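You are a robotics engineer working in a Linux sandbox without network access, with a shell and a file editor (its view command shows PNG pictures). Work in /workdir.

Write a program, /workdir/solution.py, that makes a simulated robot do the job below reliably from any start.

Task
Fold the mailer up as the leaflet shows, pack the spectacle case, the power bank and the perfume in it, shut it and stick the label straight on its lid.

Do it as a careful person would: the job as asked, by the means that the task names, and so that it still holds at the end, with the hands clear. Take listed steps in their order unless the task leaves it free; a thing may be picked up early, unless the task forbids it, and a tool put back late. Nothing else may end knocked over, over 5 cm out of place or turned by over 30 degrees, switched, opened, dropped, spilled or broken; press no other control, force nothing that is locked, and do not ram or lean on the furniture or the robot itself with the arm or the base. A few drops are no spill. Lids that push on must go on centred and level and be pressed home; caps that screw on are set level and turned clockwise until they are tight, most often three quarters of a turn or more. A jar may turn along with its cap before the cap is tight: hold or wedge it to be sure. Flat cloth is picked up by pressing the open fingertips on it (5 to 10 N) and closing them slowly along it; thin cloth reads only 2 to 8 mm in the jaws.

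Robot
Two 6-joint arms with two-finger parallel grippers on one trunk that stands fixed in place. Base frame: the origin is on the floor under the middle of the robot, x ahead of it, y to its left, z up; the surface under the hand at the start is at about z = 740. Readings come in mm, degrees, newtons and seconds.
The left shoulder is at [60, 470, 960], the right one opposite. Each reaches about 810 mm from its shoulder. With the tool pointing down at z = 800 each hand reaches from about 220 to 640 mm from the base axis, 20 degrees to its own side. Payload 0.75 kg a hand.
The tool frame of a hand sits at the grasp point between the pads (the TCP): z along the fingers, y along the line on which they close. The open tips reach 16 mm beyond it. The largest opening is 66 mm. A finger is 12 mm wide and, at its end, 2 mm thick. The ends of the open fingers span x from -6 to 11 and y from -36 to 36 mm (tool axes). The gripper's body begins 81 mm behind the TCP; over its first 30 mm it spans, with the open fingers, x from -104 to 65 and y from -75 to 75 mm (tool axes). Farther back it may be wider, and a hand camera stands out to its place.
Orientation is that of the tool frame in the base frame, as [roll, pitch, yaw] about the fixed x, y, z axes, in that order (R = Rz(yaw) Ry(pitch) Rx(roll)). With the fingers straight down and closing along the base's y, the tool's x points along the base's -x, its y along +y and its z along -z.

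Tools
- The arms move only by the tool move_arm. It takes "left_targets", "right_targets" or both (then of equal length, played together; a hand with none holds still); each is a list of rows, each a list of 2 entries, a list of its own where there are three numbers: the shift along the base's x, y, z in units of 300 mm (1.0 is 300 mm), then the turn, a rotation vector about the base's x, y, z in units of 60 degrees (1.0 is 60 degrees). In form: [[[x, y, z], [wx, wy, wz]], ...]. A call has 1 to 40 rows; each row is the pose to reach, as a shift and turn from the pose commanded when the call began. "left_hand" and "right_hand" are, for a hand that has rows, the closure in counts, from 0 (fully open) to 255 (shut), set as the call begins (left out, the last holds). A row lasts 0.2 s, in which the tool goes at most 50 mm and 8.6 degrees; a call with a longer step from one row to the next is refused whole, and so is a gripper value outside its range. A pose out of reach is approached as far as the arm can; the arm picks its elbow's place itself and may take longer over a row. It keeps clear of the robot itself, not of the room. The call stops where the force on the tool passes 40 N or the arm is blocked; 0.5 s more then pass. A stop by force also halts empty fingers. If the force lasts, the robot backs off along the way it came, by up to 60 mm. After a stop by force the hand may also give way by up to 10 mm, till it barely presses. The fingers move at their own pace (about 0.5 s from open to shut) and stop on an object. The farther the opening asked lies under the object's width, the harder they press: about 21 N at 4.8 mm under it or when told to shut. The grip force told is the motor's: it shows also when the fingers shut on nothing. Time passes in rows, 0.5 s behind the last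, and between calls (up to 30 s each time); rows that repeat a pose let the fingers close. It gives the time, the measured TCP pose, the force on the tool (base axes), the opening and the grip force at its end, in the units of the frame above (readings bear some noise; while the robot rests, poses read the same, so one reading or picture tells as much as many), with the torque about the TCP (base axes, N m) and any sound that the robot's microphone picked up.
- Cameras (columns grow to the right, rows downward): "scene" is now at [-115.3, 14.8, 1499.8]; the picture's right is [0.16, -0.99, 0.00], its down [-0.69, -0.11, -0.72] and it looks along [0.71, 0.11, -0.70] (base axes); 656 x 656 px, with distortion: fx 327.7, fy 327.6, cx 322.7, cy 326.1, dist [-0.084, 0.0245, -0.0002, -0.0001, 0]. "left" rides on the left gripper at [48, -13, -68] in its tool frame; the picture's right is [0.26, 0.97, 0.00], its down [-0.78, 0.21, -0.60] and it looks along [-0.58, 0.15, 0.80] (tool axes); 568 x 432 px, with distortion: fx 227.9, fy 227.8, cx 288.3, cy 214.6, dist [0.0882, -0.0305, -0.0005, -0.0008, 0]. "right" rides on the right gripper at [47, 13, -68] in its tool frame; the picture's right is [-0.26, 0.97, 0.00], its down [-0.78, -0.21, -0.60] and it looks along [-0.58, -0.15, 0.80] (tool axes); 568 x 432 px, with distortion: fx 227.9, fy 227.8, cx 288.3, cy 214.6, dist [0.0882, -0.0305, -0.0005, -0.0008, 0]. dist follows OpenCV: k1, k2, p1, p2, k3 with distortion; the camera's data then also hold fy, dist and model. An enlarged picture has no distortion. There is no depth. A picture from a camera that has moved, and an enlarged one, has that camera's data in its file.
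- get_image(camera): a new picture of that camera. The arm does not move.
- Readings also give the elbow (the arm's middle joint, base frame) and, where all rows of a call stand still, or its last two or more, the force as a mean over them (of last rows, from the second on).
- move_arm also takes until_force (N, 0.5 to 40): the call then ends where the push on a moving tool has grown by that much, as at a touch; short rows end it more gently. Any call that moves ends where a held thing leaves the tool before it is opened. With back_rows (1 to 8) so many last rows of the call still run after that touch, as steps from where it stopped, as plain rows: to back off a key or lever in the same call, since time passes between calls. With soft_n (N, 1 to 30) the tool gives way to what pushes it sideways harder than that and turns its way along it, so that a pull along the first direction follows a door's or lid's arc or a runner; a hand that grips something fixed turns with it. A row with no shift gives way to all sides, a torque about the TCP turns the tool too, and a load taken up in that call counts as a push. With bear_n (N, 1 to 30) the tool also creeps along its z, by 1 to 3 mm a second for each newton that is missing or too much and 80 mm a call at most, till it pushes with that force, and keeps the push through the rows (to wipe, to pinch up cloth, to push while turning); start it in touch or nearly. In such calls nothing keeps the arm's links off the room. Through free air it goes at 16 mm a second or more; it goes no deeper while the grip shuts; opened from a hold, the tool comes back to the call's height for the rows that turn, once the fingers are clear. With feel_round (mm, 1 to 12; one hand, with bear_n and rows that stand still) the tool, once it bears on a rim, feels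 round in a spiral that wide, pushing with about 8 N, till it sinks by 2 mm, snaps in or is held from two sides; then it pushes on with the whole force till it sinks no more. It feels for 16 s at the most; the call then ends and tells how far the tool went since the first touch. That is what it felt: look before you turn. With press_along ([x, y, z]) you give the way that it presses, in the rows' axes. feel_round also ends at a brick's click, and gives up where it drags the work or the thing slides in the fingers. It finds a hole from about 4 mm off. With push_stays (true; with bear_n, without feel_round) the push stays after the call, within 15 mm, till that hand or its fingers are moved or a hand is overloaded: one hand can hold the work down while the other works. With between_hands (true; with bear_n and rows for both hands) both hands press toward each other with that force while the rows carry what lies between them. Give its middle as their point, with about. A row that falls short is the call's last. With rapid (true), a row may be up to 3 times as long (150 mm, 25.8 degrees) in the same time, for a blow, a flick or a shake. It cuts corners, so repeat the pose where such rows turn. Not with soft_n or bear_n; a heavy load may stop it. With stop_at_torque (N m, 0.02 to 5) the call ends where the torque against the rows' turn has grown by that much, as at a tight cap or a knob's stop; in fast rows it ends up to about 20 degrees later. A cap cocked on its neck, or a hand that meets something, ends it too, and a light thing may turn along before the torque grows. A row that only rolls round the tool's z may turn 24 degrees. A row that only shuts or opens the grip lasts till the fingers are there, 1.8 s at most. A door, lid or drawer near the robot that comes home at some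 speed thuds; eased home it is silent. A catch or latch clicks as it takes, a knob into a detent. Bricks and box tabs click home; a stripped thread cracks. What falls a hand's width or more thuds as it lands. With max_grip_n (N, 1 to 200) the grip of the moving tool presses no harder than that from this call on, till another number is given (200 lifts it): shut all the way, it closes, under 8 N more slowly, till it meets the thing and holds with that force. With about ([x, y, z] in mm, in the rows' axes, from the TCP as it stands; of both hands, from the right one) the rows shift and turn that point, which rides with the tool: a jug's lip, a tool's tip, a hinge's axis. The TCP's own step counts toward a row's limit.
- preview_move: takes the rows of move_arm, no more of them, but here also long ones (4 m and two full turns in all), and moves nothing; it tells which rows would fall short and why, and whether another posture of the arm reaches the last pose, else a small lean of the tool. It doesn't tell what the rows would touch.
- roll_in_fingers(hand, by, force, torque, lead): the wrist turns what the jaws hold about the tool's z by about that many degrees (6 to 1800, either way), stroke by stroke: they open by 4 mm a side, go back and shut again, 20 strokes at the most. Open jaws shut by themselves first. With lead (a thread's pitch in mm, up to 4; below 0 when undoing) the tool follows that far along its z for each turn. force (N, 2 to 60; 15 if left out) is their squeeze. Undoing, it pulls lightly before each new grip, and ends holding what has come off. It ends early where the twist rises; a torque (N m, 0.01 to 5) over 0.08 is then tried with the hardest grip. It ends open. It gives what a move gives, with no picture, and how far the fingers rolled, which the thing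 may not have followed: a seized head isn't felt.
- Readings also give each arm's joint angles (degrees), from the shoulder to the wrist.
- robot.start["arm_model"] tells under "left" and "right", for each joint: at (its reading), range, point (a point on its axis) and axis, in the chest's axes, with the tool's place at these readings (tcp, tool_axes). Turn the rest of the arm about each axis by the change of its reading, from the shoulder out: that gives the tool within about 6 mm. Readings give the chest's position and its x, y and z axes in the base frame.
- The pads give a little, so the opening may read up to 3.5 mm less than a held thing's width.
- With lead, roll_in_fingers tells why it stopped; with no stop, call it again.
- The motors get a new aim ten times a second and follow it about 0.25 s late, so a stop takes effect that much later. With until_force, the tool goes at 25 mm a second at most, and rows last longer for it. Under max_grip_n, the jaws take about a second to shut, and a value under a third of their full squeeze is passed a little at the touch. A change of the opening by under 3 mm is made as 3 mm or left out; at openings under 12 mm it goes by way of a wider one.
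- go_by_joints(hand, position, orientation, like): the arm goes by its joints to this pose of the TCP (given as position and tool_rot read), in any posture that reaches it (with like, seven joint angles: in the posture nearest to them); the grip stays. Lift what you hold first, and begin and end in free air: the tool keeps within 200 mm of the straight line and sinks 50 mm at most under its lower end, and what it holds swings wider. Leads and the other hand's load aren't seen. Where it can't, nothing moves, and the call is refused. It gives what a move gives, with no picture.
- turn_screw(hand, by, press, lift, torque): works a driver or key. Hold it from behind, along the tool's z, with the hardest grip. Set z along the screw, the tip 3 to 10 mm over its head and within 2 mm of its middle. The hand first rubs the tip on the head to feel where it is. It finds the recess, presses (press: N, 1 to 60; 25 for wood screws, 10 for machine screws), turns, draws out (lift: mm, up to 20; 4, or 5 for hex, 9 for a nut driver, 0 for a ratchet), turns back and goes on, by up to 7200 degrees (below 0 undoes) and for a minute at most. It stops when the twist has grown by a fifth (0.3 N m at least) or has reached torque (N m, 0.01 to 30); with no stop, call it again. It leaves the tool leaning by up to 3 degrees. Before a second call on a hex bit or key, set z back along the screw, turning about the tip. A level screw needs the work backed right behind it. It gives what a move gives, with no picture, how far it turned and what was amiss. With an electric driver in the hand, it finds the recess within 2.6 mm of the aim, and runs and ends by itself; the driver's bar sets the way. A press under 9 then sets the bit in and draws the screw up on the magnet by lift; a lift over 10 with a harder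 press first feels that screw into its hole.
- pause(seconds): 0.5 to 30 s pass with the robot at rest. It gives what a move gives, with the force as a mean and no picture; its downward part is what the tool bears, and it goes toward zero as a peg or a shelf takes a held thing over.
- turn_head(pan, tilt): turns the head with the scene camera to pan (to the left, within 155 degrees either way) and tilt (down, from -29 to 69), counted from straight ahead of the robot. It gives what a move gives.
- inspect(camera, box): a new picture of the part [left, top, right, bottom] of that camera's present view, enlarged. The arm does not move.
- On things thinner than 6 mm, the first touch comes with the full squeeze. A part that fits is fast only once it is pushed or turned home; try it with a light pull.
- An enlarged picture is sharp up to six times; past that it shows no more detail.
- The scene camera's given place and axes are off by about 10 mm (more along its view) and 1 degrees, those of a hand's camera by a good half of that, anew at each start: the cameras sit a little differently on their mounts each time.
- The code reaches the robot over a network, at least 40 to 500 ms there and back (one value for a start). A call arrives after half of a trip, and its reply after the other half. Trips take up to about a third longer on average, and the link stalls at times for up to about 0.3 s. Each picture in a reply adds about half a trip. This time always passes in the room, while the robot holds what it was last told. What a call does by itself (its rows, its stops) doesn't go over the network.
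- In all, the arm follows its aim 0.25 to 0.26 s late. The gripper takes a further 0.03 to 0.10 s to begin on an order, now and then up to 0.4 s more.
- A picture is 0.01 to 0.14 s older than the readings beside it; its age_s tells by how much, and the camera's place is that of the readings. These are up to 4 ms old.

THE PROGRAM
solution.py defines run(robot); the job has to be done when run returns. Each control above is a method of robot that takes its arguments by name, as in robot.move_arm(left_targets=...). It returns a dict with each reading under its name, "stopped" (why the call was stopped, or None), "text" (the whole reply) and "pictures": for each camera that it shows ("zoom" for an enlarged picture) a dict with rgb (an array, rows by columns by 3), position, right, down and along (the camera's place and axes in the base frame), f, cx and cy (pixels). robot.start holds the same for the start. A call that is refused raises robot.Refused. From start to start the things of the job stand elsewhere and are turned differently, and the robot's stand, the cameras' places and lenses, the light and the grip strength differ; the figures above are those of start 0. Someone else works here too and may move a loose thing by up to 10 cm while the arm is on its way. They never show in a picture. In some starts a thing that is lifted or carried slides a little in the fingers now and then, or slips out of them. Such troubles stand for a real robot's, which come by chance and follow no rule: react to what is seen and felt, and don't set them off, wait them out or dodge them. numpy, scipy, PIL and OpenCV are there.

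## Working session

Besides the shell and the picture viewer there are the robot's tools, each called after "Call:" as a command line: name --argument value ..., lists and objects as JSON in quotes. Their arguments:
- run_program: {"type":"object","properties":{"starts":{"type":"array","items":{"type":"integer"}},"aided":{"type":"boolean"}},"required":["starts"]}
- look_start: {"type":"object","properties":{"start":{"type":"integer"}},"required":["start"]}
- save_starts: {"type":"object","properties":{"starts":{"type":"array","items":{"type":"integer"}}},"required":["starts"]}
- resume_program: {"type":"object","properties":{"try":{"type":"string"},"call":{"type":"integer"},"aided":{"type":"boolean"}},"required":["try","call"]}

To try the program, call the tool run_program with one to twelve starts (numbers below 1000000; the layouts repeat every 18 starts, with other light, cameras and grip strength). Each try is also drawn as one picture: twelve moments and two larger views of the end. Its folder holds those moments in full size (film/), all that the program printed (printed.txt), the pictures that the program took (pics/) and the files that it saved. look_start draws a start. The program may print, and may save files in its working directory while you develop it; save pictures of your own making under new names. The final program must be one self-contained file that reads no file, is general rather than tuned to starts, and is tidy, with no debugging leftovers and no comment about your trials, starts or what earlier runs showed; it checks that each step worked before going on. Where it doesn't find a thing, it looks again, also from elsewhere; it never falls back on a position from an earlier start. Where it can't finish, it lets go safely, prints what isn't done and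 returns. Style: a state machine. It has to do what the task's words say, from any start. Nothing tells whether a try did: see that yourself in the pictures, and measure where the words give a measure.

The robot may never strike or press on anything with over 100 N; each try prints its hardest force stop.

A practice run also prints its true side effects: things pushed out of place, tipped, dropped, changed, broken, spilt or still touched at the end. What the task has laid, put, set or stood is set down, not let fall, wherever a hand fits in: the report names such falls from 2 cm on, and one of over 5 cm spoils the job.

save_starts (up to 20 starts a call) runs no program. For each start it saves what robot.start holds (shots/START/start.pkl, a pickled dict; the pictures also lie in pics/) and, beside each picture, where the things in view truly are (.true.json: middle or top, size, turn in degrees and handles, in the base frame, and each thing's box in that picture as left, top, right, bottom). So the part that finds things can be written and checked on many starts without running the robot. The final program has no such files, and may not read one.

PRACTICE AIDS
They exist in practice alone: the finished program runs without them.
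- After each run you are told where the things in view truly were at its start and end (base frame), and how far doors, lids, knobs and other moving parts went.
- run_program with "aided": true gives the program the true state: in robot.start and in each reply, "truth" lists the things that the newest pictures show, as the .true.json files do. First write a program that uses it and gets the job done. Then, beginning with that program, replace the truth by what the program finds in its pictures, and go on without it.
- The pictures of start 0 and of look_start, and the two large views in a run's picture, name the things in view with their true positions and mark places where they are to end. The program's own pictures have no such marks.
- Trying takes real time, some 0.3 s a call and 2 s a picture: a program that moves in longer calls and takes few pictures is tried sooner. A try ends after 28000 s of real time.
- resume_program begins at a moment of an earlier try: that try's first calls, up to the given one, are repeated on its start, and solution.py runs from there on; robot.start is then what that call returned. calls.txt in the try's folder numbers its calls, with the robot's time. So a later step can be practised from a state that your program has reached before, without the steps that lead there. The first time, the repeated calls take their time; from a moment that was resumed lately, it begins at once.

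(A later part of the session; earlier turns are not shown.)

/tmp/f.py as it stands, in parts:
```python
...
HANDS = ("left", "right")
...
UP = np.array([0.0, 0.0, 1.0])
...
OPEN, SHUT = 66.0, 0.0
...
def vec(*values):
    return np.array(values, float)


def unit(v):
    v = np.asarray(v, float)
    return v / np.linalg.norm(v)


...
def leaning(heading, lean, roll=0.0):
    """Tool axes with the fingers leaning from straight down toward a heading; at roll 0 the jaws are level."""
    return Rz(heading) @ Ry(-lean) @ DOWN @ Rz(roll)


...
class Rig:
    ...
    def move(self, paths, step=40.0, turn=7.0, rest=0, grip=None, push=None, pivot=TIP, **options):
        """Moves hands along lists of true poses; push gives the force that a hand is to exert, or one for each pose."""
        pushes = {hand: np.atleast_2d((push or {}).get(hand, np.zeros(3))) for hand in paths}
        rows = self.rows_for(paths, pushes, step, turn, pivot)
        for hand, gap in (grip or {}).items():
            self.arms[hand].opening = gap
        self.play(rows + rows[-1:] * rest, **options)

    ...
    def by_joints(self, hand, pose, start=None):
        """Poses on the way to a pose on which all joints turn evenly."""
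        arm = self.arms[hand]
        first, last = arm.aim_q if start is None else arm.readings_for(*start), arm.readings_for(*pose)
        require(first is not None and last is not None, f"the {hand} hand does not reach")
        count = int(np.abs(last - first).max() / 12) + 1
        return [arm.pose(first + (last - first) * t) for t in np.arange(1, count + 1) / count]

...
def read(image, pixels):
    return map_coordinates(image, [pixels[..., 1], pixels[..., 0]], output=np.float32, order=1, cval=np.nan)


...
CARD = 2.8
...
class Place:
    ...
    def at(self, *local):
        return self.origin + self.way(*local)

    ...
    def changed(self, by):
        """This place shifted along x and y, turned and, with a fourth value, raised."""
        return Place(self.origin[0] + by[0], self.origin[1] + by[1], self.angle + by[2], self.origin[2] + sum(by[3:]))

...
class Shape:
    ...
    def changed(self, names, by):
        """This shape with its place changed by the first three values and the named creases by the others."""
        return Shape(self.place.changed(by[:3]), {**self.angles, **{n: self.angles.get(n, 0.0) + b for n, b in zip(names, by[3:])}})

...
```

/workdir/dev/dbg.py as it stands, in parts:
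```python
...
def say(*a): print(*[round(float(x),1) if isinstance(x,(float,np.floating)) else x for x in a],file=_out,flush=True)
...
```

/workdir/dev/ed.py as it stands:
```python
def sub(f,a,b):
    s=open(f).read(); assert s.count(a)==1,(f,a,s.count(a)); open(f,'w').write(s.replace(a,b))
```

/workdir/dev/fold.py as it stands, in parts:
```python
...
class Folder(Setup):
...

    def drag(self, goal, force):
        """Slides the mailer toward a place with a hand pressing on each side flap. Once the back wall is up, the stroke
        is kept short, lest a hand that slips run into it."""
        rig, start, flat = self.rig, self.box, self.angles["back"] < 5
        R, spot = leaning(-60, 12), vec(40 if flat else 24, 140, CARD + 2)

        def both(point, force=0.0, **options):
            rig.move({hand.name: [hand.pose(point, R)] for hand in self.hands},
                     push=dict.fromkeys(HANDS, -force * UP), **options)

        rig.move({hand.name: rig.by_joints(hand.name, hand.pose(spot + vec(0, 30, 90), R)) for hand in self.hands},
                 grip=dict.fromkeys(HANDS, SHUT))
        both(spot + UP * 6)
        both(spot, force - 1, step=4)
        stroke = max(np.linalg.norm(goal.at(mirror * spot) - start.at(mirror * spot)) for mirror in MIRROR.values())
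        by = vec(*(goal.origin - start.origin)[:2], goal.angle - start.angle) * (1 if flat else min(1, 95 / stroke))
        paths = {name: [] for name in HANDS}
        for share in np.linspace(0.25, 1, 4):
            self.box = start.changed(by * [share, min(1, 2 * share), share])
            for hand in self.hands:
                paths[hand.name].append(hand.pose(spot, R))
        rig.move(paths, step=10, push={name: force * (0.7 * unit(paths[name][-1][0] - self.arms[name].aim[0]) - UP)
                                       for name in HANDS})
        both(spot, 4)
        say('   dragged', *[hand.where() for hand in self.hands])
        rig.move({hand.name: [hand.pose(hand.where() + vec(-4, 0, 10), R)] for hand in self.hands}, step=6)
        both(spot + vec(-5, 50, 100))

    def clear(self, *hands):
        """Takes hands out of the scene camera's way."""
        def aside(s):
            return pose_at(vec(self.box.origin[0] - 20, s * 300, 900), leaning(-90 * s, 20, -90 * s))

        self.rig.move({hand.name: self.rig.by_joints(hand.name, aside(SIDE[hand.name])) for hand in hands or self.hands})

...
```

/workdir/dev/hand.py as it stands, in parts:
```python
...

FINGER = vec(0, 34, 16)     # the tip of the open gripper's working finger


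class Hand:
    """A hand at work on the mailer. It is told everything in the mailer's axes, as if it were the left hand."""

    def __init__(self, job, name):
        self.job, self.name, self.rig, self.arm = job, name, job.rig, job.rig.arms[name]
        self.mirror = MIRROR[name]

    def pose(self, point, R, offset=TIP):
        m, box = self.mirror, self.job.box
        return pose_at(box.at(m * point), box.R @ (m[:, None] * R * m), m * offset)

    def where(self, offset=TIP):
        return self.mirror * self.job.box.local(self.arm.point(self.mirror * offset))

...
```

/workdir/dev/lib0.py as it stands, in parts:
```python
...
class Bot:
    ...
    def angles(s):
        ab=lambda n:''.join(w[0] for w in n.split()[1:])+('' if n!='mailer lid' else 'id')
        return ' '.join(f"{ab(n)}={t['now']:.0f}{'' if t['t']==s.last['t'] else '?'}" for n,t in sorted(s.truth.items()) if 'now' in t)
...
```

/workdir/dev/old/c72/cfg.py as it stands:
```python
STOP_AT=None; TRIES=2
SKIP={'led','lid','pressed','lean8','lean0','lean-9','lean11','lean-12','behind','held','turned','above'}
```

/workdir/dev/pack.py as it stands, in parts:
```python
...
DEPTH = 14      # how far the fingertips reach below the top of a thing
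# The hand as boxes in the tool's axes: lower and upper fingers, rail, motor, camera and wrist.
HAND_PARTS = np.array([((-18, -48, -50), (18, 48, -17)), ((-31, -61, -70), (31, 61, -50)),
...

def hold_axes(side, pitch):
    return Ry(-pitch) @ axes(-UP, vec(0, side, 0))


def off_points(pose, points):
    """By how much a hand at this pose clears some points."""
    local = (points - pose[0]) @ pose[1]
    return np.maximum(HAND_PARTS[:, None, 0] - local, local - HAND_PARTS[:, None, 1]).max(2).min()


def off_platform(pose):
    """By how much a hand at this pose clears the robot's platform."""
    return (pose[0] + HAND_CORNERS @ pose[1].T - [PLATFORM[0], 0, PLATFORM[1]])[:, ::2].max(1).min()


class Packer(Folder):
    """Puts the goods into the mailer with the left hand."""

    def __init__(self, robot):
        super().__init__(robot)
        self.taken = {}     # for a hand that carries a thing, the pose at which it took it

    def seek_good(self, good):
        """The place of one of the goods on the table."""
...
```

```bash
cd /workdir/dev; for f in fold pack hand job shut label job0 core; do cp $f.py old/${f}_108.py; done; python3 - <<'E'
from ed import sub
s=open('fold.py').read()
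a=s.index('    def drag(self'); b=s.index('    def clear(self')
new='''    def drag(self, goal, force):
        """Slides the mailer toward a place with a hand pressing on each side, as far out as the platform lets it. Once
        the back wall is up, the stroke is kept short, lest a hand that slips run into it."""
        rig, start, flat, R = self.rig, self.box, self.angles["back"] < 5, leaning(-60, 12)
        spots = {hand: max((vec(40 if flat else 24, y, CARD + 2) for y in (140, 120, 100, 80)),
                           key=lambda spot: min(10, off_platform(hand.pose(spot - UP * 12, R)))) for hand in self.hands}

        def both(by, force=0.0, **options):
            rig.move({hand.name: [hand.pose(spots[hand] + by, R)] for hand in self.hands},
                     push=dict.fromkeys(HANDS, -force * UP), **options)

        rig.move({hand.name: rig.by_joints(hand.name, hand.pose(spots[hand] + vec(0, 30, 90), R)) for hand in self.hands},
                 grip=dict.fromkeys(HANDS, SHUT))
        both(UP * 6)
        both(0, force - 1, step=4)
        stroke = max(np.linalg.norm(goal.at(hand.mirror * at) - start.at(hand.mirror * at)) for hand, at in spots.items())
        by = vec(*(goal.origin - start.origin)[:2], goal.angle - start.angle) * (1 if flat else min(1, 95 / stroke))
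        paths = {name: [] for name in HANDS}
        for share in np.linspace(0.25, 1, 4):
            self.box = start.changed(by * [share, min(1, 2 * share), share])
            for hand in self.hands:
                paths[hand.name].append(hand.pose(spots[hand], R))
        rig.move(paths, step=10, push={name: force * (0.7 * unit(paths[name][-1][0] - self.arms[name].aim[0]) - UP)
                                       for name in HANDS})
        both(0, 4)
        say('   dragged', *spots.values(), *[hand.where() for hand in self.hands])
        rig.move({hand.name: [hand.pose(hand.where() + vec(-4, 0, 10), R)] for hand in self.hands}, step=6)
        both(vec(-5, 50, 100))

'''
open('fold.py','w').write(s[:a]+new+s[b:])
p=open('pack.py').read()
a=p.index("# The hand as boxes"); b=p.index("\n\ndef hold_axes")
parts=p[a:b]; p=p[:a]+p[b:]
a=p.index("def off_points"); b=p.index("class Packer")
funcs=p[a:b]; p=p[:a]+p[b:]
open('pack.py','w').write(p)
sub('hand.py',"working finger\n\n\nclass Hand","working finger\n"+parts+"\n\n"+funcs+"class Hand")
E
sed -n 1,32p hand.py; sed -n 1,25p pack.py; python3 d4.py 2>&1 | head -40
```

```text
# ---------------------------------------------------------------- a hand at the mailer

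FINGER = vec(0, 34, 16)     # the tip of the open gripper's working finger
# The hand as boxes in the tool's axes: lower and upper fingers, rail, motor, camera and wrist.
HAND_PARTS = np.array([((-18, -48, -50), (18, 48, -17)), ((-31, -61, -70), (31, 61, -50)),
                       ((-35, -78, -105), (35, 78, -70)), ((-104, -25, -135), (-35, 25, -85)),
                       ((35, -25, -85), (65, 25, -60)), ((-38, -38, -215), (38, 38, -105))], float)
HAND_CORNERS = np.array([corner for part in HAND_PARTS for corner in product(*part.T)])


def off_points(pose, points):
    """By how much a hand at this pose clears some points."""
    local = (points - pose[0]) @ pose[1]
    return np.maximum(HAND_PARTS[:, None, 0] - local, local - HAND_PARTS[:, None, 1]).max(2).min()


def off_platform(pose):
    """By how much a hand at this pose clears the robot's platform."""
    return (pose[0] + HAND_CORNERS @ pose[1].T - [PLATFORM[0], 0, PLATFORM[1]])[:, ::2].max(1).min()


class Hand:
    """A hand at work on the mailer. It is told everything in the mailer's axes, as if it were the left hand."""

    def __init__(self, job, name):
        self.job, self.name, self.rig, self.arm = job, name, job.rig, job.rig.arms[name]
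        self.mirror = MIRROR[name]

    def pose(self, point, R, offset=TIP):
        m, box = self.mirror, self.job.box


# ---------------------------------------------------------------- packing

# Each of the goods: its colour, its size and the radius of its edges; the middle of its underside in the mailer and its
# axes there; and the ways to hold it (which way round the hand is, and its pitch along the thing), which all keep the
# hand off the lid.
Good = namedtuple("Good", "name colour size rounding slot axes holds")
GOODS = (Good("power bank", "black", vec(85, 50, 20), 3, vec(3, 28, CARD), np.eye(3), ((-1, 21), (-1, 15))),
         Good("perfume", "green", vec(75, 34, 26), 0.5, vec(2, -36, CARD), np.eye(3), ((-1, 21), (-1, 15))),
         Good("spectacle case", "red", vec(135, 48, 26), 7, vec(-6, 0, CARD + 26), Ry(-8) @ Rx(-3) @ Rz(-90),
              ((1, 8), (-1, 8))))

DEPTH = 14      # how far the fingertips reach below the top of a thing


def hold_axes(side, pitch):
    return Ry(-pitch) @ axes(-UP, vec(0, side, 0))


class Packer(Folder):
    """Puts the goods into the mailer with the left hand."""

    def __init__(self, robot):
        super().__init__(robot)
## lift the lid
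drag:1224 r n=14 [  40. -140.    5.] [ 43.  38.  94.  12.  38. -46.] feeder=-6
   dragged [ 40. 140.   5.] [ 40. 140.   5.] [ 40. 140.   5.] [ 40. 140.   5.]
   hold right 20 [100.  55.   4.] [0. 0. 0.]
   pry 0.5/7.0 0.5/0.0 0.5/0.0 0.5/0.0 2.5/-0.0 5.5/-0.0 10.5/0.0 14.5/-0.0 18.5/-0.0 22.5/0.0 26.5/-0.0 30.5/-0.0 34.5/-0.0 38.5/0.0 42.5/0.0
## raise the back wall
   hold right 16 [-30.  -5.   4.] [0. 0. 0.]
   level 0.40000000000009095 [229. 102.   3.]
## lift the front wall
drag:1224 r n=12 [  24. -140.    5.] [ 41.  38.  95.   8.  36. -31.] feeder=0
   dragged [ 24. 140.   5.] [ 24. 140.   5.] [ 24. 140.   5.] [ 24. 140.   5.]
drag:1215 r n=3 [  24. -140.   11.] [ 41.  37.  95.   8.  37. -31.] feeder=0
   dragged [ 24. 140.   5.] [ 24. 140.   5.] [ 24. 140.   5.] [ 24. 140.   5.]
hold:1001 r n=18 [ 40. -50.  11.] [38. 49. 76. 39. 43. 53.] r.wing/block=0
   hold right 20 [40. 50.  4.] [0. 0. 0.]
pry:1268 l n=1 [-78. -25.  39.] [ 63.  49.  65.  -8.  63. -25.] other=20
pry:1268 r n=1 [ 40. -50.   4.] [38. 50. 76. 39. 42. 52.] other=18 r.wing/block=3
   pry 0.5/7.0 0.5/-0.0 0.5/-0.0 0.5/0.0 2.5/0.0 5.5/0.0 10.5/-0.0 14.5/-0.0 18.5/0.0 22.5/-0.0 26.5/0.0 30.5/-0.0 34.5/-0.0 38.5/-0.0
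## raise the front wall
   level 0.3999999999997499 [-128.   22.    3.]
sweep:1300 r n=24 [ 40. -50.   4.] [38. 50. 76. 39. 42. 52.] r.wing/block=3
     right [0. 0. 0.]
     right [0. 0. 0.]
     right [0. 0. 0.]
     right [0. 0. 0.]
     right [0. 0. 0.]
## fold the right front ear
fold_front_ear:1382 r n=14 [-69. -67.  30.] [ 50.  34. 101.  30.  30. -63.] feeder=2
## fold the right back ear
fold_back_ear:1401 r n=19 [  77. -126.   20.] [35. 40. 93. 30. 24.  9.] feeder=-14
## fold the left front ear
## fold the left back ear
## raise the left flap
raise_side:1427 l n=7 [-10. 212.  23.] [ 20.  38.  98.  46.  51. -28.] items=-6
raise_side:1436 l n=24 [-13.  30.  85.] [44. 34. 91. 44. 40. -5.] other=18
raise_side:1436 r n=24 [-59. -43.  23.] [ 56.  34. 101.  19.  22. 146.] other=18
## roll the left wall
straighten_lid:1495 l n=12 [108. -25. 210.] [ 49.  46.  43.   8.  56. -15.] l.tuck/cam=0
ease_back_wall:1477 r n=3 [ 29. -98.  12.] [ 59.  40.  94. -38.  46. -78.] r.lid/cam=-0 r.wing/cam=0
roll_side:1518 l n=2 [-8. 79. 40.] [ 49.  33. 100.  -1.  21.  31.] l.inner/rail=-9
```

```bash
cd /workdir/dev; cat job0.py shut.py label.py
```

```text
# ---------------------------------------------------------------- the job

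# Where each hand looks at the blank from: fingertip x, y, z by the blank's axes; heading, lean and roll of the left hand.
STATIONS = ((70, 90, 170, -60, 10, -90), (40, 120, 130, -90, 40, -90), (-40, 40, 110, -40, 45, -50),
            (130, 60, 120, -130, 40, -130), (20, 20, 100, -90, 25, -150), (-30, 180, 110, -60, 20, -40),
            (150, 10, 110, -70, 35, -80), (0, 200, 100, -100, 45, -110), (-60, 0, 120, -20, 30, -110),
            (60, 100, 80, -80, 5, -30))


class Setup:
    """Finds the blank and learns from it where the hands and the cameras truly are."""

    def __init__(self, robot):
        self.robot, self.rig = robot, Rig(robot)
        self.arms = self.rig.arms
        self.box, self.angles = None, dict.fromkeys(WHOLE, 0.0)
        self.covers = {}        # the corners, in the mailer's axes, of what lies in it or on it

    def park(self, *hands):
        self.rig.move({hand: self.rig.by_joints(hand, (vec(270, 440 * SIDE[hand], 1040), DOWN)) for hand in hands})

    def views(self, hand, middle, half):
        """Pictures of the table on a hand's side: first the scene camera's, then that hand's from several places."""
        self.park(hand)
        yield self.rig.look("scene", middle, half)
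        for x, y in ((270, 440), (250, 270), (360, 400)):
            self.rig.go(hand, *self.rig.by_joints(hand, (vec(x, y * SIDE[hand], 1010), DOWN)))
            yield self.rig.look(hand)

    def survey(self):
        for hand in HANDS:
            self.rig.jump(hand, self.arms[hand].pose())
        self.park(*HANDS)
        for pan, tilt in ((5, 56), (25, 50), (-20, 50)):
            self.rig.take(self.robot.turn_head(pan=pan, tilt=tilt))
            self.box, score = find_blank(self.rig.look("scene"))
            if score > 0.5:
                return
        raise Trouble("the flat mailer is not in sight")

    def stations(self, hand):
        """The poses from which a hand looks at the blank, each drawn toward its shoulder as far as its reach asks."""
        s, home = SIDE[hand], unit((shoulder(hand) - self.box.origin) * [1, 1, 0])
        for x, y, z, heading, lean, roll in STATIONS:
            p, R = pose_at(self.box.at(x, s * y, z), leaning(s * heading, lean, s * roll))
            far = np.linalg.norm(p - R[:, 2] * HAND_LENGTH - shoulder(hand)) > 480
            poses = [(p + home * by, R) for by in ((0, 30, 60, 90, 120) if far else (0,))]
            yield from [pose for pose in poses if self.arms[hand].room(*pose) >= 8 and off_platform(pose) > 10][:1]

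    def calibrate(self):
        rig, rough, sightings = self.rig, self.box, []
        for hand in HANDS:
            arm, own = self.arms[hand], []
            for pose in self.stations(hand):
                before = arm.aim
                try:
                    rig.go(hand, *rig.by_joints(hand, pose))
                except Halt:
                    rig.jump(hand, before)
                    continue
                arm.learn_sag()
                view = rig.look(hand)
                if own:
                    sighting = Sighting(view, self.box, (30, 20, 12, 6, 3, 2) if len(own) < 3 else (12, 6, 3, 2))
                else:
                    sighting = Sighting(view, find_blank(view)[0] or self.box, (45, 30, 20, 12, 6, 3, 2))
                if sighting.count < 40:
                    continue
                own.append(sighting)
                self.box, misses = adjust_arms(self.arms, sightings + own, self.box, rough)
                arm.aim = arm.pose(arm.aim_q)
            if len(own) < 5:
                raise Trouble(f"the {hand} hand's camera does not see the mailer well")
            sightings += own
            self.park(hand)
        say('cal', misses)
        self.box, misses = adjust_arms(self.arms, [s for s, miss in zip(sightings, misses) if miss < 5], self.box, rough)
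        say('cal', misses)
        for arm in self.arms.values():
            arm.aim = arm.pose(arm.aim_q)
        view = rig.look("scene", self.box.at(90, 0, 0), 290)
        seen = find_blank(view)[0]
        require(seen and seen.near(rough, 15, 5), "the mailer has moved")
        pose = self.box.camera_seeing(seen, view.pose)
        view.pose = pose
        by = fit_outline(view, lambda v: view.project(self.box.at(FLAT_EDGES), moved(pose, v)), vec(30, 30, 30, 2, 2, 2),
                         (20, 10, 5, 2))[0]
        pose = moved(pose, by)
        rig.scene_error = np.r_[pose[0] - view.told[0], rotvec(pose[1] @ view.told[1].T)]
        rig.scene.pose = moved(rig.scene.told, rig.scene_error)
        if np.linalg.norm(rig.scene_error[:3]) > 45 or np.linalg.norm(rig.scene_error[3:]) > 4 or np.median(misses) > 2:
            raise Trouble("the cameras do not agree on where the mailer is")

    def see(self, *creases):
        """Measures where the mailer is and how the named creases stand. Gives what the picture shows."""
        shape = Shape(self.box, self.angles)
        for margin in (50, 150):
            points = shape.points()
            low, high = points.min(0), points.max(0)
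            view = self.rig.look("scene", (low + high) / 2, max(180, (high - low).max() / 2) + margin)
            seen = Evidence(view, [self.box.at(corners) for corners in self.covers.values()])
            shape = seen.measure(shape, creases)
            self.seen(shape, creases, seen.misfit(shape))
            if seen.misfit(shape) < 0.1:
                self.box, self.angles = shape.place, shape.angles
                return seen
        raise Trouble("the mailer does not look as it should")

    def expect(self, limits, *creases):
        """Checks by sight that creases stand within limits, and measures others along with them."""
        self.angles.update({name: np.mean(limit) for name, limit in limits.items()})
        self.see(*creases, *limits)
        for name, (low, high) in limits.items():
            if not low <= self.angles[name] <= high:
                raise Trouble(f"the {name} crease stands at {self.angles[name]:.0f} degrees")


# ---------------------------------------------------------------- shutting

TUCK_SET = 46.0     # the angle that the tuck keeps once it has been creased
LID_STEEP = 30.0    # a lid that rests farther forward sinks too soon while the tuck is led in
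ON_LID = Ry(-8) @ Rx(-12) @ axes(-UP, vec(1, 0, 0))


def tuck(lid_angle, y=0.0):
    return Crease(lid(y).point(lid_angle, 116.5), lid().turn(lid_angle) @ UP, 164, up=lid().turn(lid_angle) @ lid().up)


def wing(lid_angle):
    return Crease(lid(86.5).point(lid_angle, 56), (0, 1, 0), 105, up=lid().turn(lid_angle) @ lid().up)


class Shutter(Packer):
    """Folds the lid's flaps and shuts it."""

    def fold_wing(self, hand, holder, rest):
        """Leads a wing round with the front finger and squeezes it against the lid."""
        give, heading = curve({0: rest, 15: rest + 7, 60: rest + 7, 120: rest}), curve({20: 18, 110: 0})

        def stop(t):
            return wing(give(t)).point(t, 38, 2), Rz(heading(t)) @ axes(vec(0, -1, -0.42), vec(1, 0, 0))

        upright = Ry(-21) @ axes(-UP, vec(0, -1, 0))
        holder.travel(((-50, 190, 135), upright), ((-35, 60, 135), upright), grip=SHUT)
        holder.hold(-12, 20, upright, z=CARD + 52, force=8)
        self.mark('held', holder)
        start, R = wing(rest).point(-42, 50), stop(0)[1]
        hand.travel((start + vec(10, 70, 30), R), (start, R), offset=INNER, grip=OPEN)
        hand.settle(INNER)
        self.mark('behind', hand, INNER)
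        for angles in (arc(-25, 20, 14), arc(30, 50, 14), arc(60, 90, 14), arc(100, 135, 14)):
            hand.go(*map(stop, angles), offset=INNER, step=12, push=[wing(rest).force(t, 36) * (t > -10) for t in angles])
            self.mark('led', hand, INNER)
        pinch, R = wing(rest).point(180, 33, 1.4), stop(180)[1]
        hand.go((pinch, R), grip=SHUT, rest=3, step=8)
        self.mark('squeezed', hand)
        hand.go((pinch, R), grip=OPEN, rest=1)
        hand.go((pinch + vec(0, 110, 15), R), step=20)
        holder.let_go(130)
        holder.go(((-50, 190, 135), upright))

    def hold_rim(self, hand):
        """Presses on the top of a side wall, clear of the wing's way, or checks that the hand still does."""
        aim = 96.5
        for _ in range(0 if self.holding[hand.name] == "rim" else 3):
            hand.hold(-5, aim, leaning(-90, 35, 180), z=RIM + 2, force=9)
            self.holding[hand.name] = "rim"
            _, y, z = hand.where()
            overhang = np.mean([y - 97.5, (RIM + 1.4 - z) / np.tan(np.radians(35))])
            say('   rim', aim, hand.where(), overhang)
            if overhang < 3:
                break
            aim -= min(0.7 * overhang, 5)
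        require(hand.where()[2] > RIM - 10, "the fingertips have slipped off the rim")

    def crease_tuck(self, hand, rest, bent):
        """Pinches the tuck from the side and turns it forward. A lid that leans far forward is first bent back by it."""
        def pinch(lid_angle, t, out=0.0):
            crease = tuck(lid_angle + t / 40, 66)
            R = crease.turn(1.05 * t) @ axes(vec(0, -1, 0), crease.up)
            return crease.point(t, 27) - R[:, 2] * out, R

        hand.travel(pinch(rest, bent, 90), pinch(rest, bent), grip=50)
        hand.settle()
        self.rig.grip(hand.name, SHUT)
        say('   gap', hand.arm.gap)
        require(hand.arm.gap > 0.6, "the tuck is not between the fingers")
        if rest > LID_STEEP:
            hand.go(*[pinch(t, bent) for t in arc(rest, -32)], step=16)
            self.mark('opened', hand)
            rest = self.angles["lid"] = rest / 2 - 12
            hand.go(*[pinch(t, bent) for t in arc(-32, rest)], step=16)
        hand.go(*[pinch(rest, t) for t in arc(bent, 92)], step=14, rest=1)
        self.mark('rolled', hand)
        hand.go(*[pinch(rest, t) for t in arc(92, 48, 15)], step=14)
        hand.go(pinch(rest, 48), grip=16, rest=1)
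        hand.go(pinch(rest, 48, 70))

    def steer_tuck(self, hand, holder, rest, bent):
        """With one finger on the tuck and one on the lid, swings the lid down and leads the tuck in behind the front
        wall."""
        def astride(lid_angle, angle):
            on_tuck = tuck(lid_angle, -24).point(angle, 37, CARD / 2)
            across = on_tuck - lid(-24).point(lid_angle, 90, CARD / 2)
            pitch, gap = max(-10, np.degrees(np.arctan2(-across[2], -across[0]))), np.linalg.norm(across)
            R = Ry(-pitch) @ Rx(-np.interp(lid_angle + angle, (50, 135), (30, 8))) @ axes(-UP, vec(1, 0, 0))
            return (on_tuck + R[:, 1] * gap / 2, R), gap

        def force(lid_angle, angle):
            crease, on_tuck = tuck(lid_angle), min(3.3 * (angle - bent), 215) / 37
            left = min(20 + 3.5 * (lid_angle - rest), 165) - on_tuck * (37 + 116.5 * np.cos(np.radians(angle)))
            return crease.turn(angle) @ crease.up * on_tuck + crease.up * max(0.0, left) / 90

        (point, R), gap = astride(rest, bent - 14)
        hand.travel((point + vec(0, 170, 40), R), (point + UP * 22, R), (point, R), grip=gap)
        hand.settle()
        self.mark('above', hand)
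        more = np.zeros(3)
        for leg in ([(rest, bent), (20, bent + 7)], [(32, bent + 11), (42, bent + 15)], [(46, 80)], [(46, 92)], [(46, 104)],
                    [(47, 113)], [(53, 113)], [(59, 112)], [(64, 110)], [(68, 107)], [(71, 104)], [(73, 101)]):
            leg = [(max(rest, lid_angle), angle) for lid_angle, angle in leg]
            hand.go(*[astride(*at)[0] for at in leg], grip=astride(*leg[-1])[1], step=6, rest=1, braced=0.7,
                    push=[force(*at) + more for at in leg])
            more = np.clip(more + vec(0.3, 0, 0.3) * hand.miss(), -6, 6)
            say('   miss', hand.miss(), more, 'rim', self.right.where())
            self.mark(f'steer{tuple(map(round, leg[-1]))}', hand)
            if leg[-1][0] < 65:
                self.hold_rim(holder)
        hand.go((lid(-24).point(75, 90, CARD / 2), ON_LID), offset=vec(0, hand.arm.opening / 2, 16), push=-4 * UP, step=6,
                braced=0.7)
        self.mark('turned', hand)

    def tuck_is_in(self):
        return self.angles["lid"] > 65 and self.angles["tuck"] > 75

    def press_lid(self, hand):
        for angle, down in ((78, 3), (85, 4), (90, 6), (91, 12)):
            hand.go((lid(-24).point(angle, 96, CARD / 2), ON_LID), offset=FINGER, grip=OPEN, step=6, push=-down * UP, rest=1)
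            self.mark('down', hand, FINGER)
            if angle == 90 and hand.arm.force[2] > 14:
                break
        require(hand.where(FINGER)[2] < RIM + 9, "the lid does not go down")
        hand.let_go(130)

    def check_shut(self):
        """Looks along the lid from the side: from above, a lid that has sprung open has the outline of a shut one."""
        self.left.travel(((0, 240, 135), leaning(-90, 50)), grip=OPEN)
        view, shut = self.rig.look("left"), {**self.angles, "lid": 90.0, "tuck": 90.0}
        card = Evidence(view).votes > 0
        above = cv2.dilate(Shape(self.box, shut).cover(view), np.ones((9, 9))) == 0
        sprung = {angle: Shape(self.box, {**shut, "lid": angle, "tuck": 170}).cover(view) > 0 for angle in range(10, 81, 10)}
        share, angle = max((card[above & cover].mean(), -angle) for angle, cover in sprung.items())
        say('   lid share', share, angle)
        self.clear(self.left)
        self.angles = shut if share < 0.2 else {**shut, "lid": -angle, "tuck": TUCK_SET}
        require(self.angles is shut, "the lid has sprung open")
        self.see()


# ---------------------------------------------------------------- the label

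FEEDER_TOP = TABLE + 75.3
LID_TOP = RIM + CARD / 2
STRIP = 100 / 3                 # the label bends across its length, at about each third
LABEL_EDGES = edges_of([[(-33, 0), (-33, 50), (33, 50), (33, 0)]], 0, 3)
LABEL_SPOT = vec(0, -15, LID_TOP)
LAYING_TURN = 2.4               # degrees by which a label that lies flat is turned from how it looked while it hung
RAILING = -680                  # how far to the right a hand may go


def paper_steps(view, point):
    """A search for the steps from white paper near a point, with its print wiped out, to anything less blue."""
    size = int(3 * view.focal[0] / np.linalg.norm(point - view.pose[0])) * 2 + 1
    blue = np.sqrt(cv2.morphologyEx(view.smooth[..., 2], cv2.MORPH_CLOSE, np.ones((size, size), np.uint8)) / 255)
    free = open_view(view)

    def seek(_, u, n, reach):
        found, height = steps_across(blue, u, n, reach, free)
        return found, height > 0.025

    return seek


def find_label(view):
    """How well a label on its dark feeder agrees with the picture at best (up to 1), and its rough place there."""
    step, half = 3.0, 54
    grid = level_grid((20, -760), (880, 60), FEEDER_TOP, step)
    light = np.clip(view.sample(balanced(view).mean(-1), grid), 0.45, 0.75)
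    pale = np.where(view.sample(open_view(view).astype(np.float32), grid) > 0.5, (light - 0.6) / 0.15, 0).astype(np.float32)
    best = 0.0, None
    for angle in range(-180, 180, 4):
        x, y, _ = np.moveaxis(level_grid((-half * step,) * 2, (half * step + 1,) * 2, 0, step) @ Rz(angle), -1, 0)
        label, top = (np.abs(x) < 33) & (np.abs(y) < 50), (np.abs(x - 57) < 51) & (np.abs(y) < 59)
        round_it = (np.abs(x - 90) < 50) & (np.abs(y) < 85) & ~top
        parts = ((label, 0.35), (top & (x > 34), -0.3), (top & ~label & (x < 34), -0.15), (round_it, 0.2))
        pattern = sum(part * weight / part.sum() for part, weight in parts)
        score = cv2.matchTemplate(pale, pattern.astype(np.float32), cv2.TM_CCORR)
        row, column = np.unravel_index(np.argmax(score), score.shape)
        if score[row, column] > best[0]:
            best = score[row, column], Place(*grid[row + half, column + half, :2], angle, FEEDER_TOP)
    return best


class LabelGrip:
    """A pinch of one end of the label. The fingers lie in that end's plane, slanted from the label's short way."""

    def __init__(self, end, slant, side):
        self.end, self.hinge = end, Crease((-22, end * STRIP / 2, 0), (0, end, 0), 0)
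        self.tip = self.hinge.point(0, 21.5)
        self.R = axes(Rz(-end * slant)[:, 0], UP * side)

    def pose(self, place, bend, by=(0, 0, 0)):
        """The hand's pose for a label that lies at a place with the pinched end bent up, shifted in the label's axes."""
        return pose_at(place.at(self.hinge.carry(bend, self.tip) + by), place.R @ self.hinge.turn(bend) @ self.R)

    def hanging(self, pose, values):
        """The label's edges in a hand at this pose, by its slip (x, y, turn), its twist and the droop of its free thirds."""
        edges = LABEL_EDGES
        for y, droop in ((-STRIP / 2, 3 + values[5]), (STRIP / 2, 10 + values[4])):
            hinge = Crease((0, self.end * y, 0), (0, -self.end, 0), 0)
            edges = np.where(self.end * LABEL_EDGES[:1, :, 1:2] < y, hinge.carry(-droop, edges), edges)
        local = Place(*values[:3], 0).at((edges - self.tip) @ Ry(values[3]).T)
        return pose[0] + (TIP + local @ self.R) @ pose[1].T

    def slipped(self, values):
        """Takes note of how the label has slipped between the fingers."""
        back = Rz(-values[2])
        self.tip, self.R = self.tip - back @ vec(values[0], values[1], 0), back @ self.R


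class Labeller(Shutter):
    """Peels the label off its feeder with the right hand and sticks it on the lid."""

    def __init__(self, robot):
        super().__init__(robot)
        self.pinch = None

    def seek_label(self):
        for view in self.views("right", vec(400, -350, FEEDER_TOP), 270):
            score, place = find_label(view)
            say('   label', view.hand, round(score, 2), place and place.origin, place and place.angle)
            if score > 0.65:
                return fit_place(view, place, LABEL_EDGES, (8, 5, 3), paper_steps(view, place.origin))[0]
        raise Trouble("the label is not in sight")

    def label_goal(self, grip):
        return Place(*self.box.at(LABEL_SPOT)[:2], self.box.angle + 90 * (1 + grip.end), TABLE + LID_TOP)

    def plan_peel(self, place):
        """The best pinch of the label, and the angle to which it bends the label's end."""
        arm, best = self.arms["right"], (-np.inf, None)
        for end, slant, side, bend in product((-1, 1), (90, 70, 110, 50), (1, -1), (15, 22, 30, 40, 50)):
            grip = LabelGrip(end, slant, side)
            p, R = grip.pose(place, bend)
            low = p - R[:, 2] * 15 - UP * 10 * np.sin(np.radians(bend)), R
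            poses = [low, (p, R), (p + UP * 100, R)]
            poses += [grip.pose(self.label_goal(grip), 30, by) for by in (0 * UP, vec(0, end * 60, 100))]
            room = min(arm.room(*pose) for pose in poses)
            score = min(room, 22) - 0.4 * bend - 0.1 * abs(slant - 90) - 20 * (end > 0) + (R[:, 0] @ place.R[:, 0] > 0)
            if room > 5 and min(map(off_platform, poses)) > 5 and (low[0] + HAND_CORNERS @ R.T)[:, 1].min() > RAILING:
                best = max(best, (score, (grip, bend)), key=lambda pair: pair[0])
        if best[1] is None:
            raise Trouble("no pinch reaches the label")
        return best[1]

    def peel_label(self, place):
        """Closes in on the label by the hand's camera, pinches one end and peels it off toward the other."""
        rig, (grip, bend) = self.rig, self.plan_peel(place)
        say('   plan', grip.end, bend, grip.R[:, 2], grip.R[:, 1], self.arms['right'].readings_for(*grip.pose(place, bend)))
        p, R = grip.pose(place, bend)
        above = p - R[:, 2] * 25 + UP * 55 + R[:, 0] * (20 if R[:, 0] @ place.R[:, 0] > 0 else -25)
        rig.go("right", *rig.over("right", (above, R), FEEDER_TOP + 110), (above, R), grip=OPEN)
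        before = place  # dev
        view = rig.look("right")
        seek = paper_steps(view, place.origin)
        fits = [fit_place(view, place, LABEL_EDGES, (far, 0.6 * far + 1, 4, 3), seek, vec(20, 20, 8, 5))
                for far in (5, 9, 14, 20)]
        place, share = max(fits, key=lambda fit: fit[1] - 0.01 * abs(fit[0].origin[2] - FEEDER_TOP))
        say('   fit', round(share, 2), place.origin - before.origin, place.angle - before.angle)
        require(share > 0.4 and abs(place.origin[2] - FEEDER_TOP) < 12, "the label is not where it was")
        normal, along, gap = grip.hinge.turn(bend) @ UP, grip.hinge.turn(bend) @ grip.R[:, 2], 16 + 0.45 * bend

        def under(angle, opening, below=0.0, back=0.0):
            """The pose in which the lower finger carries the label's edge at this angle."""
            edge = grip.hinge.point(angle, STRIP) - grip.hinge.point(bend, STRIP)
            return grip.pose(place, bend, edge + normal * (opening / 2 - below) - along * back)

        start = under(0, gap, 6, 28)
        rig.go("right", (start[0] + UP * 45, start[1]), start, grip=gap)
        rig.settle("right")
        rig.go("right", under(0, gap, 6), step=8)
        rig.settle("right")
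        self.mark('round', self.right)
        rig.go("right", *[under(angle, 12) for angle in arc(0, bend - 10, 10)], step=5, grip=12)
        self.mark('bent', self.right)
        rig.go("right", under(bend - 10, -3), grip=SHUT, rest=3)
        self.mark('pinched', self.right)
        for inward, up in ((1, 6), (4, 14), (7, 22), (10, 32)):
            rig.go("right", grip.pose(place, bend, (0, -grip.end * inward, up)), step=4)
            self.mark('peel', self.right)
            if np.linalg.norm(self.right.arm.force) > 17:
                raise Trouble("the label does not come off")
        self.pinch, self.taken["right"] = grip, grip.pose(place, bend)
        rig.shift("right", UP * 80, step=20)
        self.mark('peeled', self.right)

    def aim_label(self):
        """Holds the label over its place and measures how it sits in the fingers. Gives the droops of its free thirds."""
        rig, grip, goal = self.rig, self.pinch, self.label_goal(self.pinch)
        for _ in range(3):
            pose = grip.pose(goal, 30, (0, -grip.end * 15, 68))
            rig.go("right", *rig.over("right", pose, self.right.arm.aim[0][2]), pose, step=25, rest=3)
            view, held = rig.look("scene", goal.at(0, 0, 40), 130), self.right.arm.pose()
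            values, _, agree = fit_outline(view, lambda v: view.project(grip.hanging(held, v)), vec(1, 1, 1.5, 2, 2, 1),
                                           (24, 14, 8, 4, 3), paper_steps(view, held[0]))
            say('   hang', values, round(agree.mean(), 2))
            require(agree.mean() > 0.4 and abs(values[2]) < 18 and abs(values[3]) < 20, "the label is not in the hand")
            grip.slipped(values)
            if abs(values[2]) < 1.5:
                return 10 + values[4], 3 + values[5]
        raise Trouble("the label does not hold still in the fingers")

    def lay_label(self, droops):
        """Sets the label's far end on the lid and lays the rest down; the left hand holds it while the right lets go."""
        rig, grip = self.rig, self.pinch
        goal = self.label_goal(grip).changed((0, 0, -LAYING_TURN))
        slopes = np.radians(30 + np.cumsum(droops))

        def laid(share, up=0.0):
            short, height = STRIP * (1 - np.cos(share * slopes)).sum(), STRIP * np.sin(share * slopes).sum()
            return grip.pose(goal, 30, (0, -grip.end * short, height + up))

        rig.go("right", laid(1, 8), step=10)
        rig.settle("right")
        self.mark('hover', self.right)
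        for share in (1, 0.7, 0.4, 0.2, 0.04):
            rig.go("right", laid(share), step=5)
            self.mark(f'lay{share}', self.right)
        R = leaning(-90, 25, 180)
        for y in (18, -10):
            self.left.hold(0, y, R, z=LID_TOP + 1, force=8)
            self.mark('held', self.left)
            if y > 0:
                self.left.let_go(LID_TOP + 30)
        p, S = grip.pose(goal, 30, grip.hinge.turn(30) @ UP * 4)
        rig.go("right", (p, S), grip=14, rest=2)
        del self.taken["right"]
        self.mark('open', self.right)
        for out in (6, 14, 40):
            rig.go("right", (p + goal.way(0, grip.end * out, 0), S), step=5)
            self.mark('out', self.right)
        rig.go("right", (p + goal.way(0, grip.end * 60, 100), S))
        self.left.let_go(LID_TOP + 30)
        self.park("right")
        self.mark('laid', self.left)

    def press_label(self):
        """Dabs the label on, from the end that sticks already to the other."""
        R = leaning(-90, 25, 180)
        for y, x in product((40, 20, 0, -20, -40), (0, -24, 24)):
            point = LABEL_SPOT + vec(x, y, 0)
            self.left.go((point + UP * 12, R), (point + UP * 4, R), (point, R), (point, R), (point, R), (point + UP * 8, R),
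                         push=np.outer((0, 0, -2, -9, -9, 0), UP), step=12)
        self.left.let_go(LID_TOP + 90)
        self.mark('pressed', self.left)

    def check_label(self):
        """Checks by sight that the label lies straight at its place on the shut lid."""
        self.covers["label"] = LABEL_SPOT + CORNERS * [90, 125, 0]
        view, goal = self.see().view, self.label_goal(self.pinch)
        place, share = fit_place(view, goal, LABEL_EDGES, (24, 12, 7), paper_steps(view, goal.origin))
        say('   label at', self.box.local(place.origin), place.angle - goal.angle, round(share, 2))
        require(share > 0.5 and place.near(goal, 20, 5), "the label does not lie straight on the lid")
```

```bash
cd /workdir/dev; cat cfg.py; cat b.sh
```

```text
STOP_AT=None; TRIES=3
SKIP={'led','lid','pressed','lean9','lean12','lean0','lean-9','behind','held','turned','above','under','r97','r80','r112','r84','gripped','down','roll','drawn','pinched'}
#!/bin/bash
# b.sh [RUN ckname startN]
cd /workdir/dev; CK="$*" ./mk.sh core.py see.py model.py goods.py shape.py hand.py job0.py fold.py pack.py shut.py label.py job.py dbg.py dev_st.py cfg.py main.py
```

```bash
cd /workdir/dev; sed -i 's/STOP_AT=None/STOP_AT="raise the front wall"/' cfg.py; ./b.sh; cp cfg0.py cfg.py; grep -n STOP_AT ../solution.py
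```

```text
2504:STOP_AT="raise the front wall"; TRIES=3
2515:    if state==STOP_AT: raise SystemExit
```

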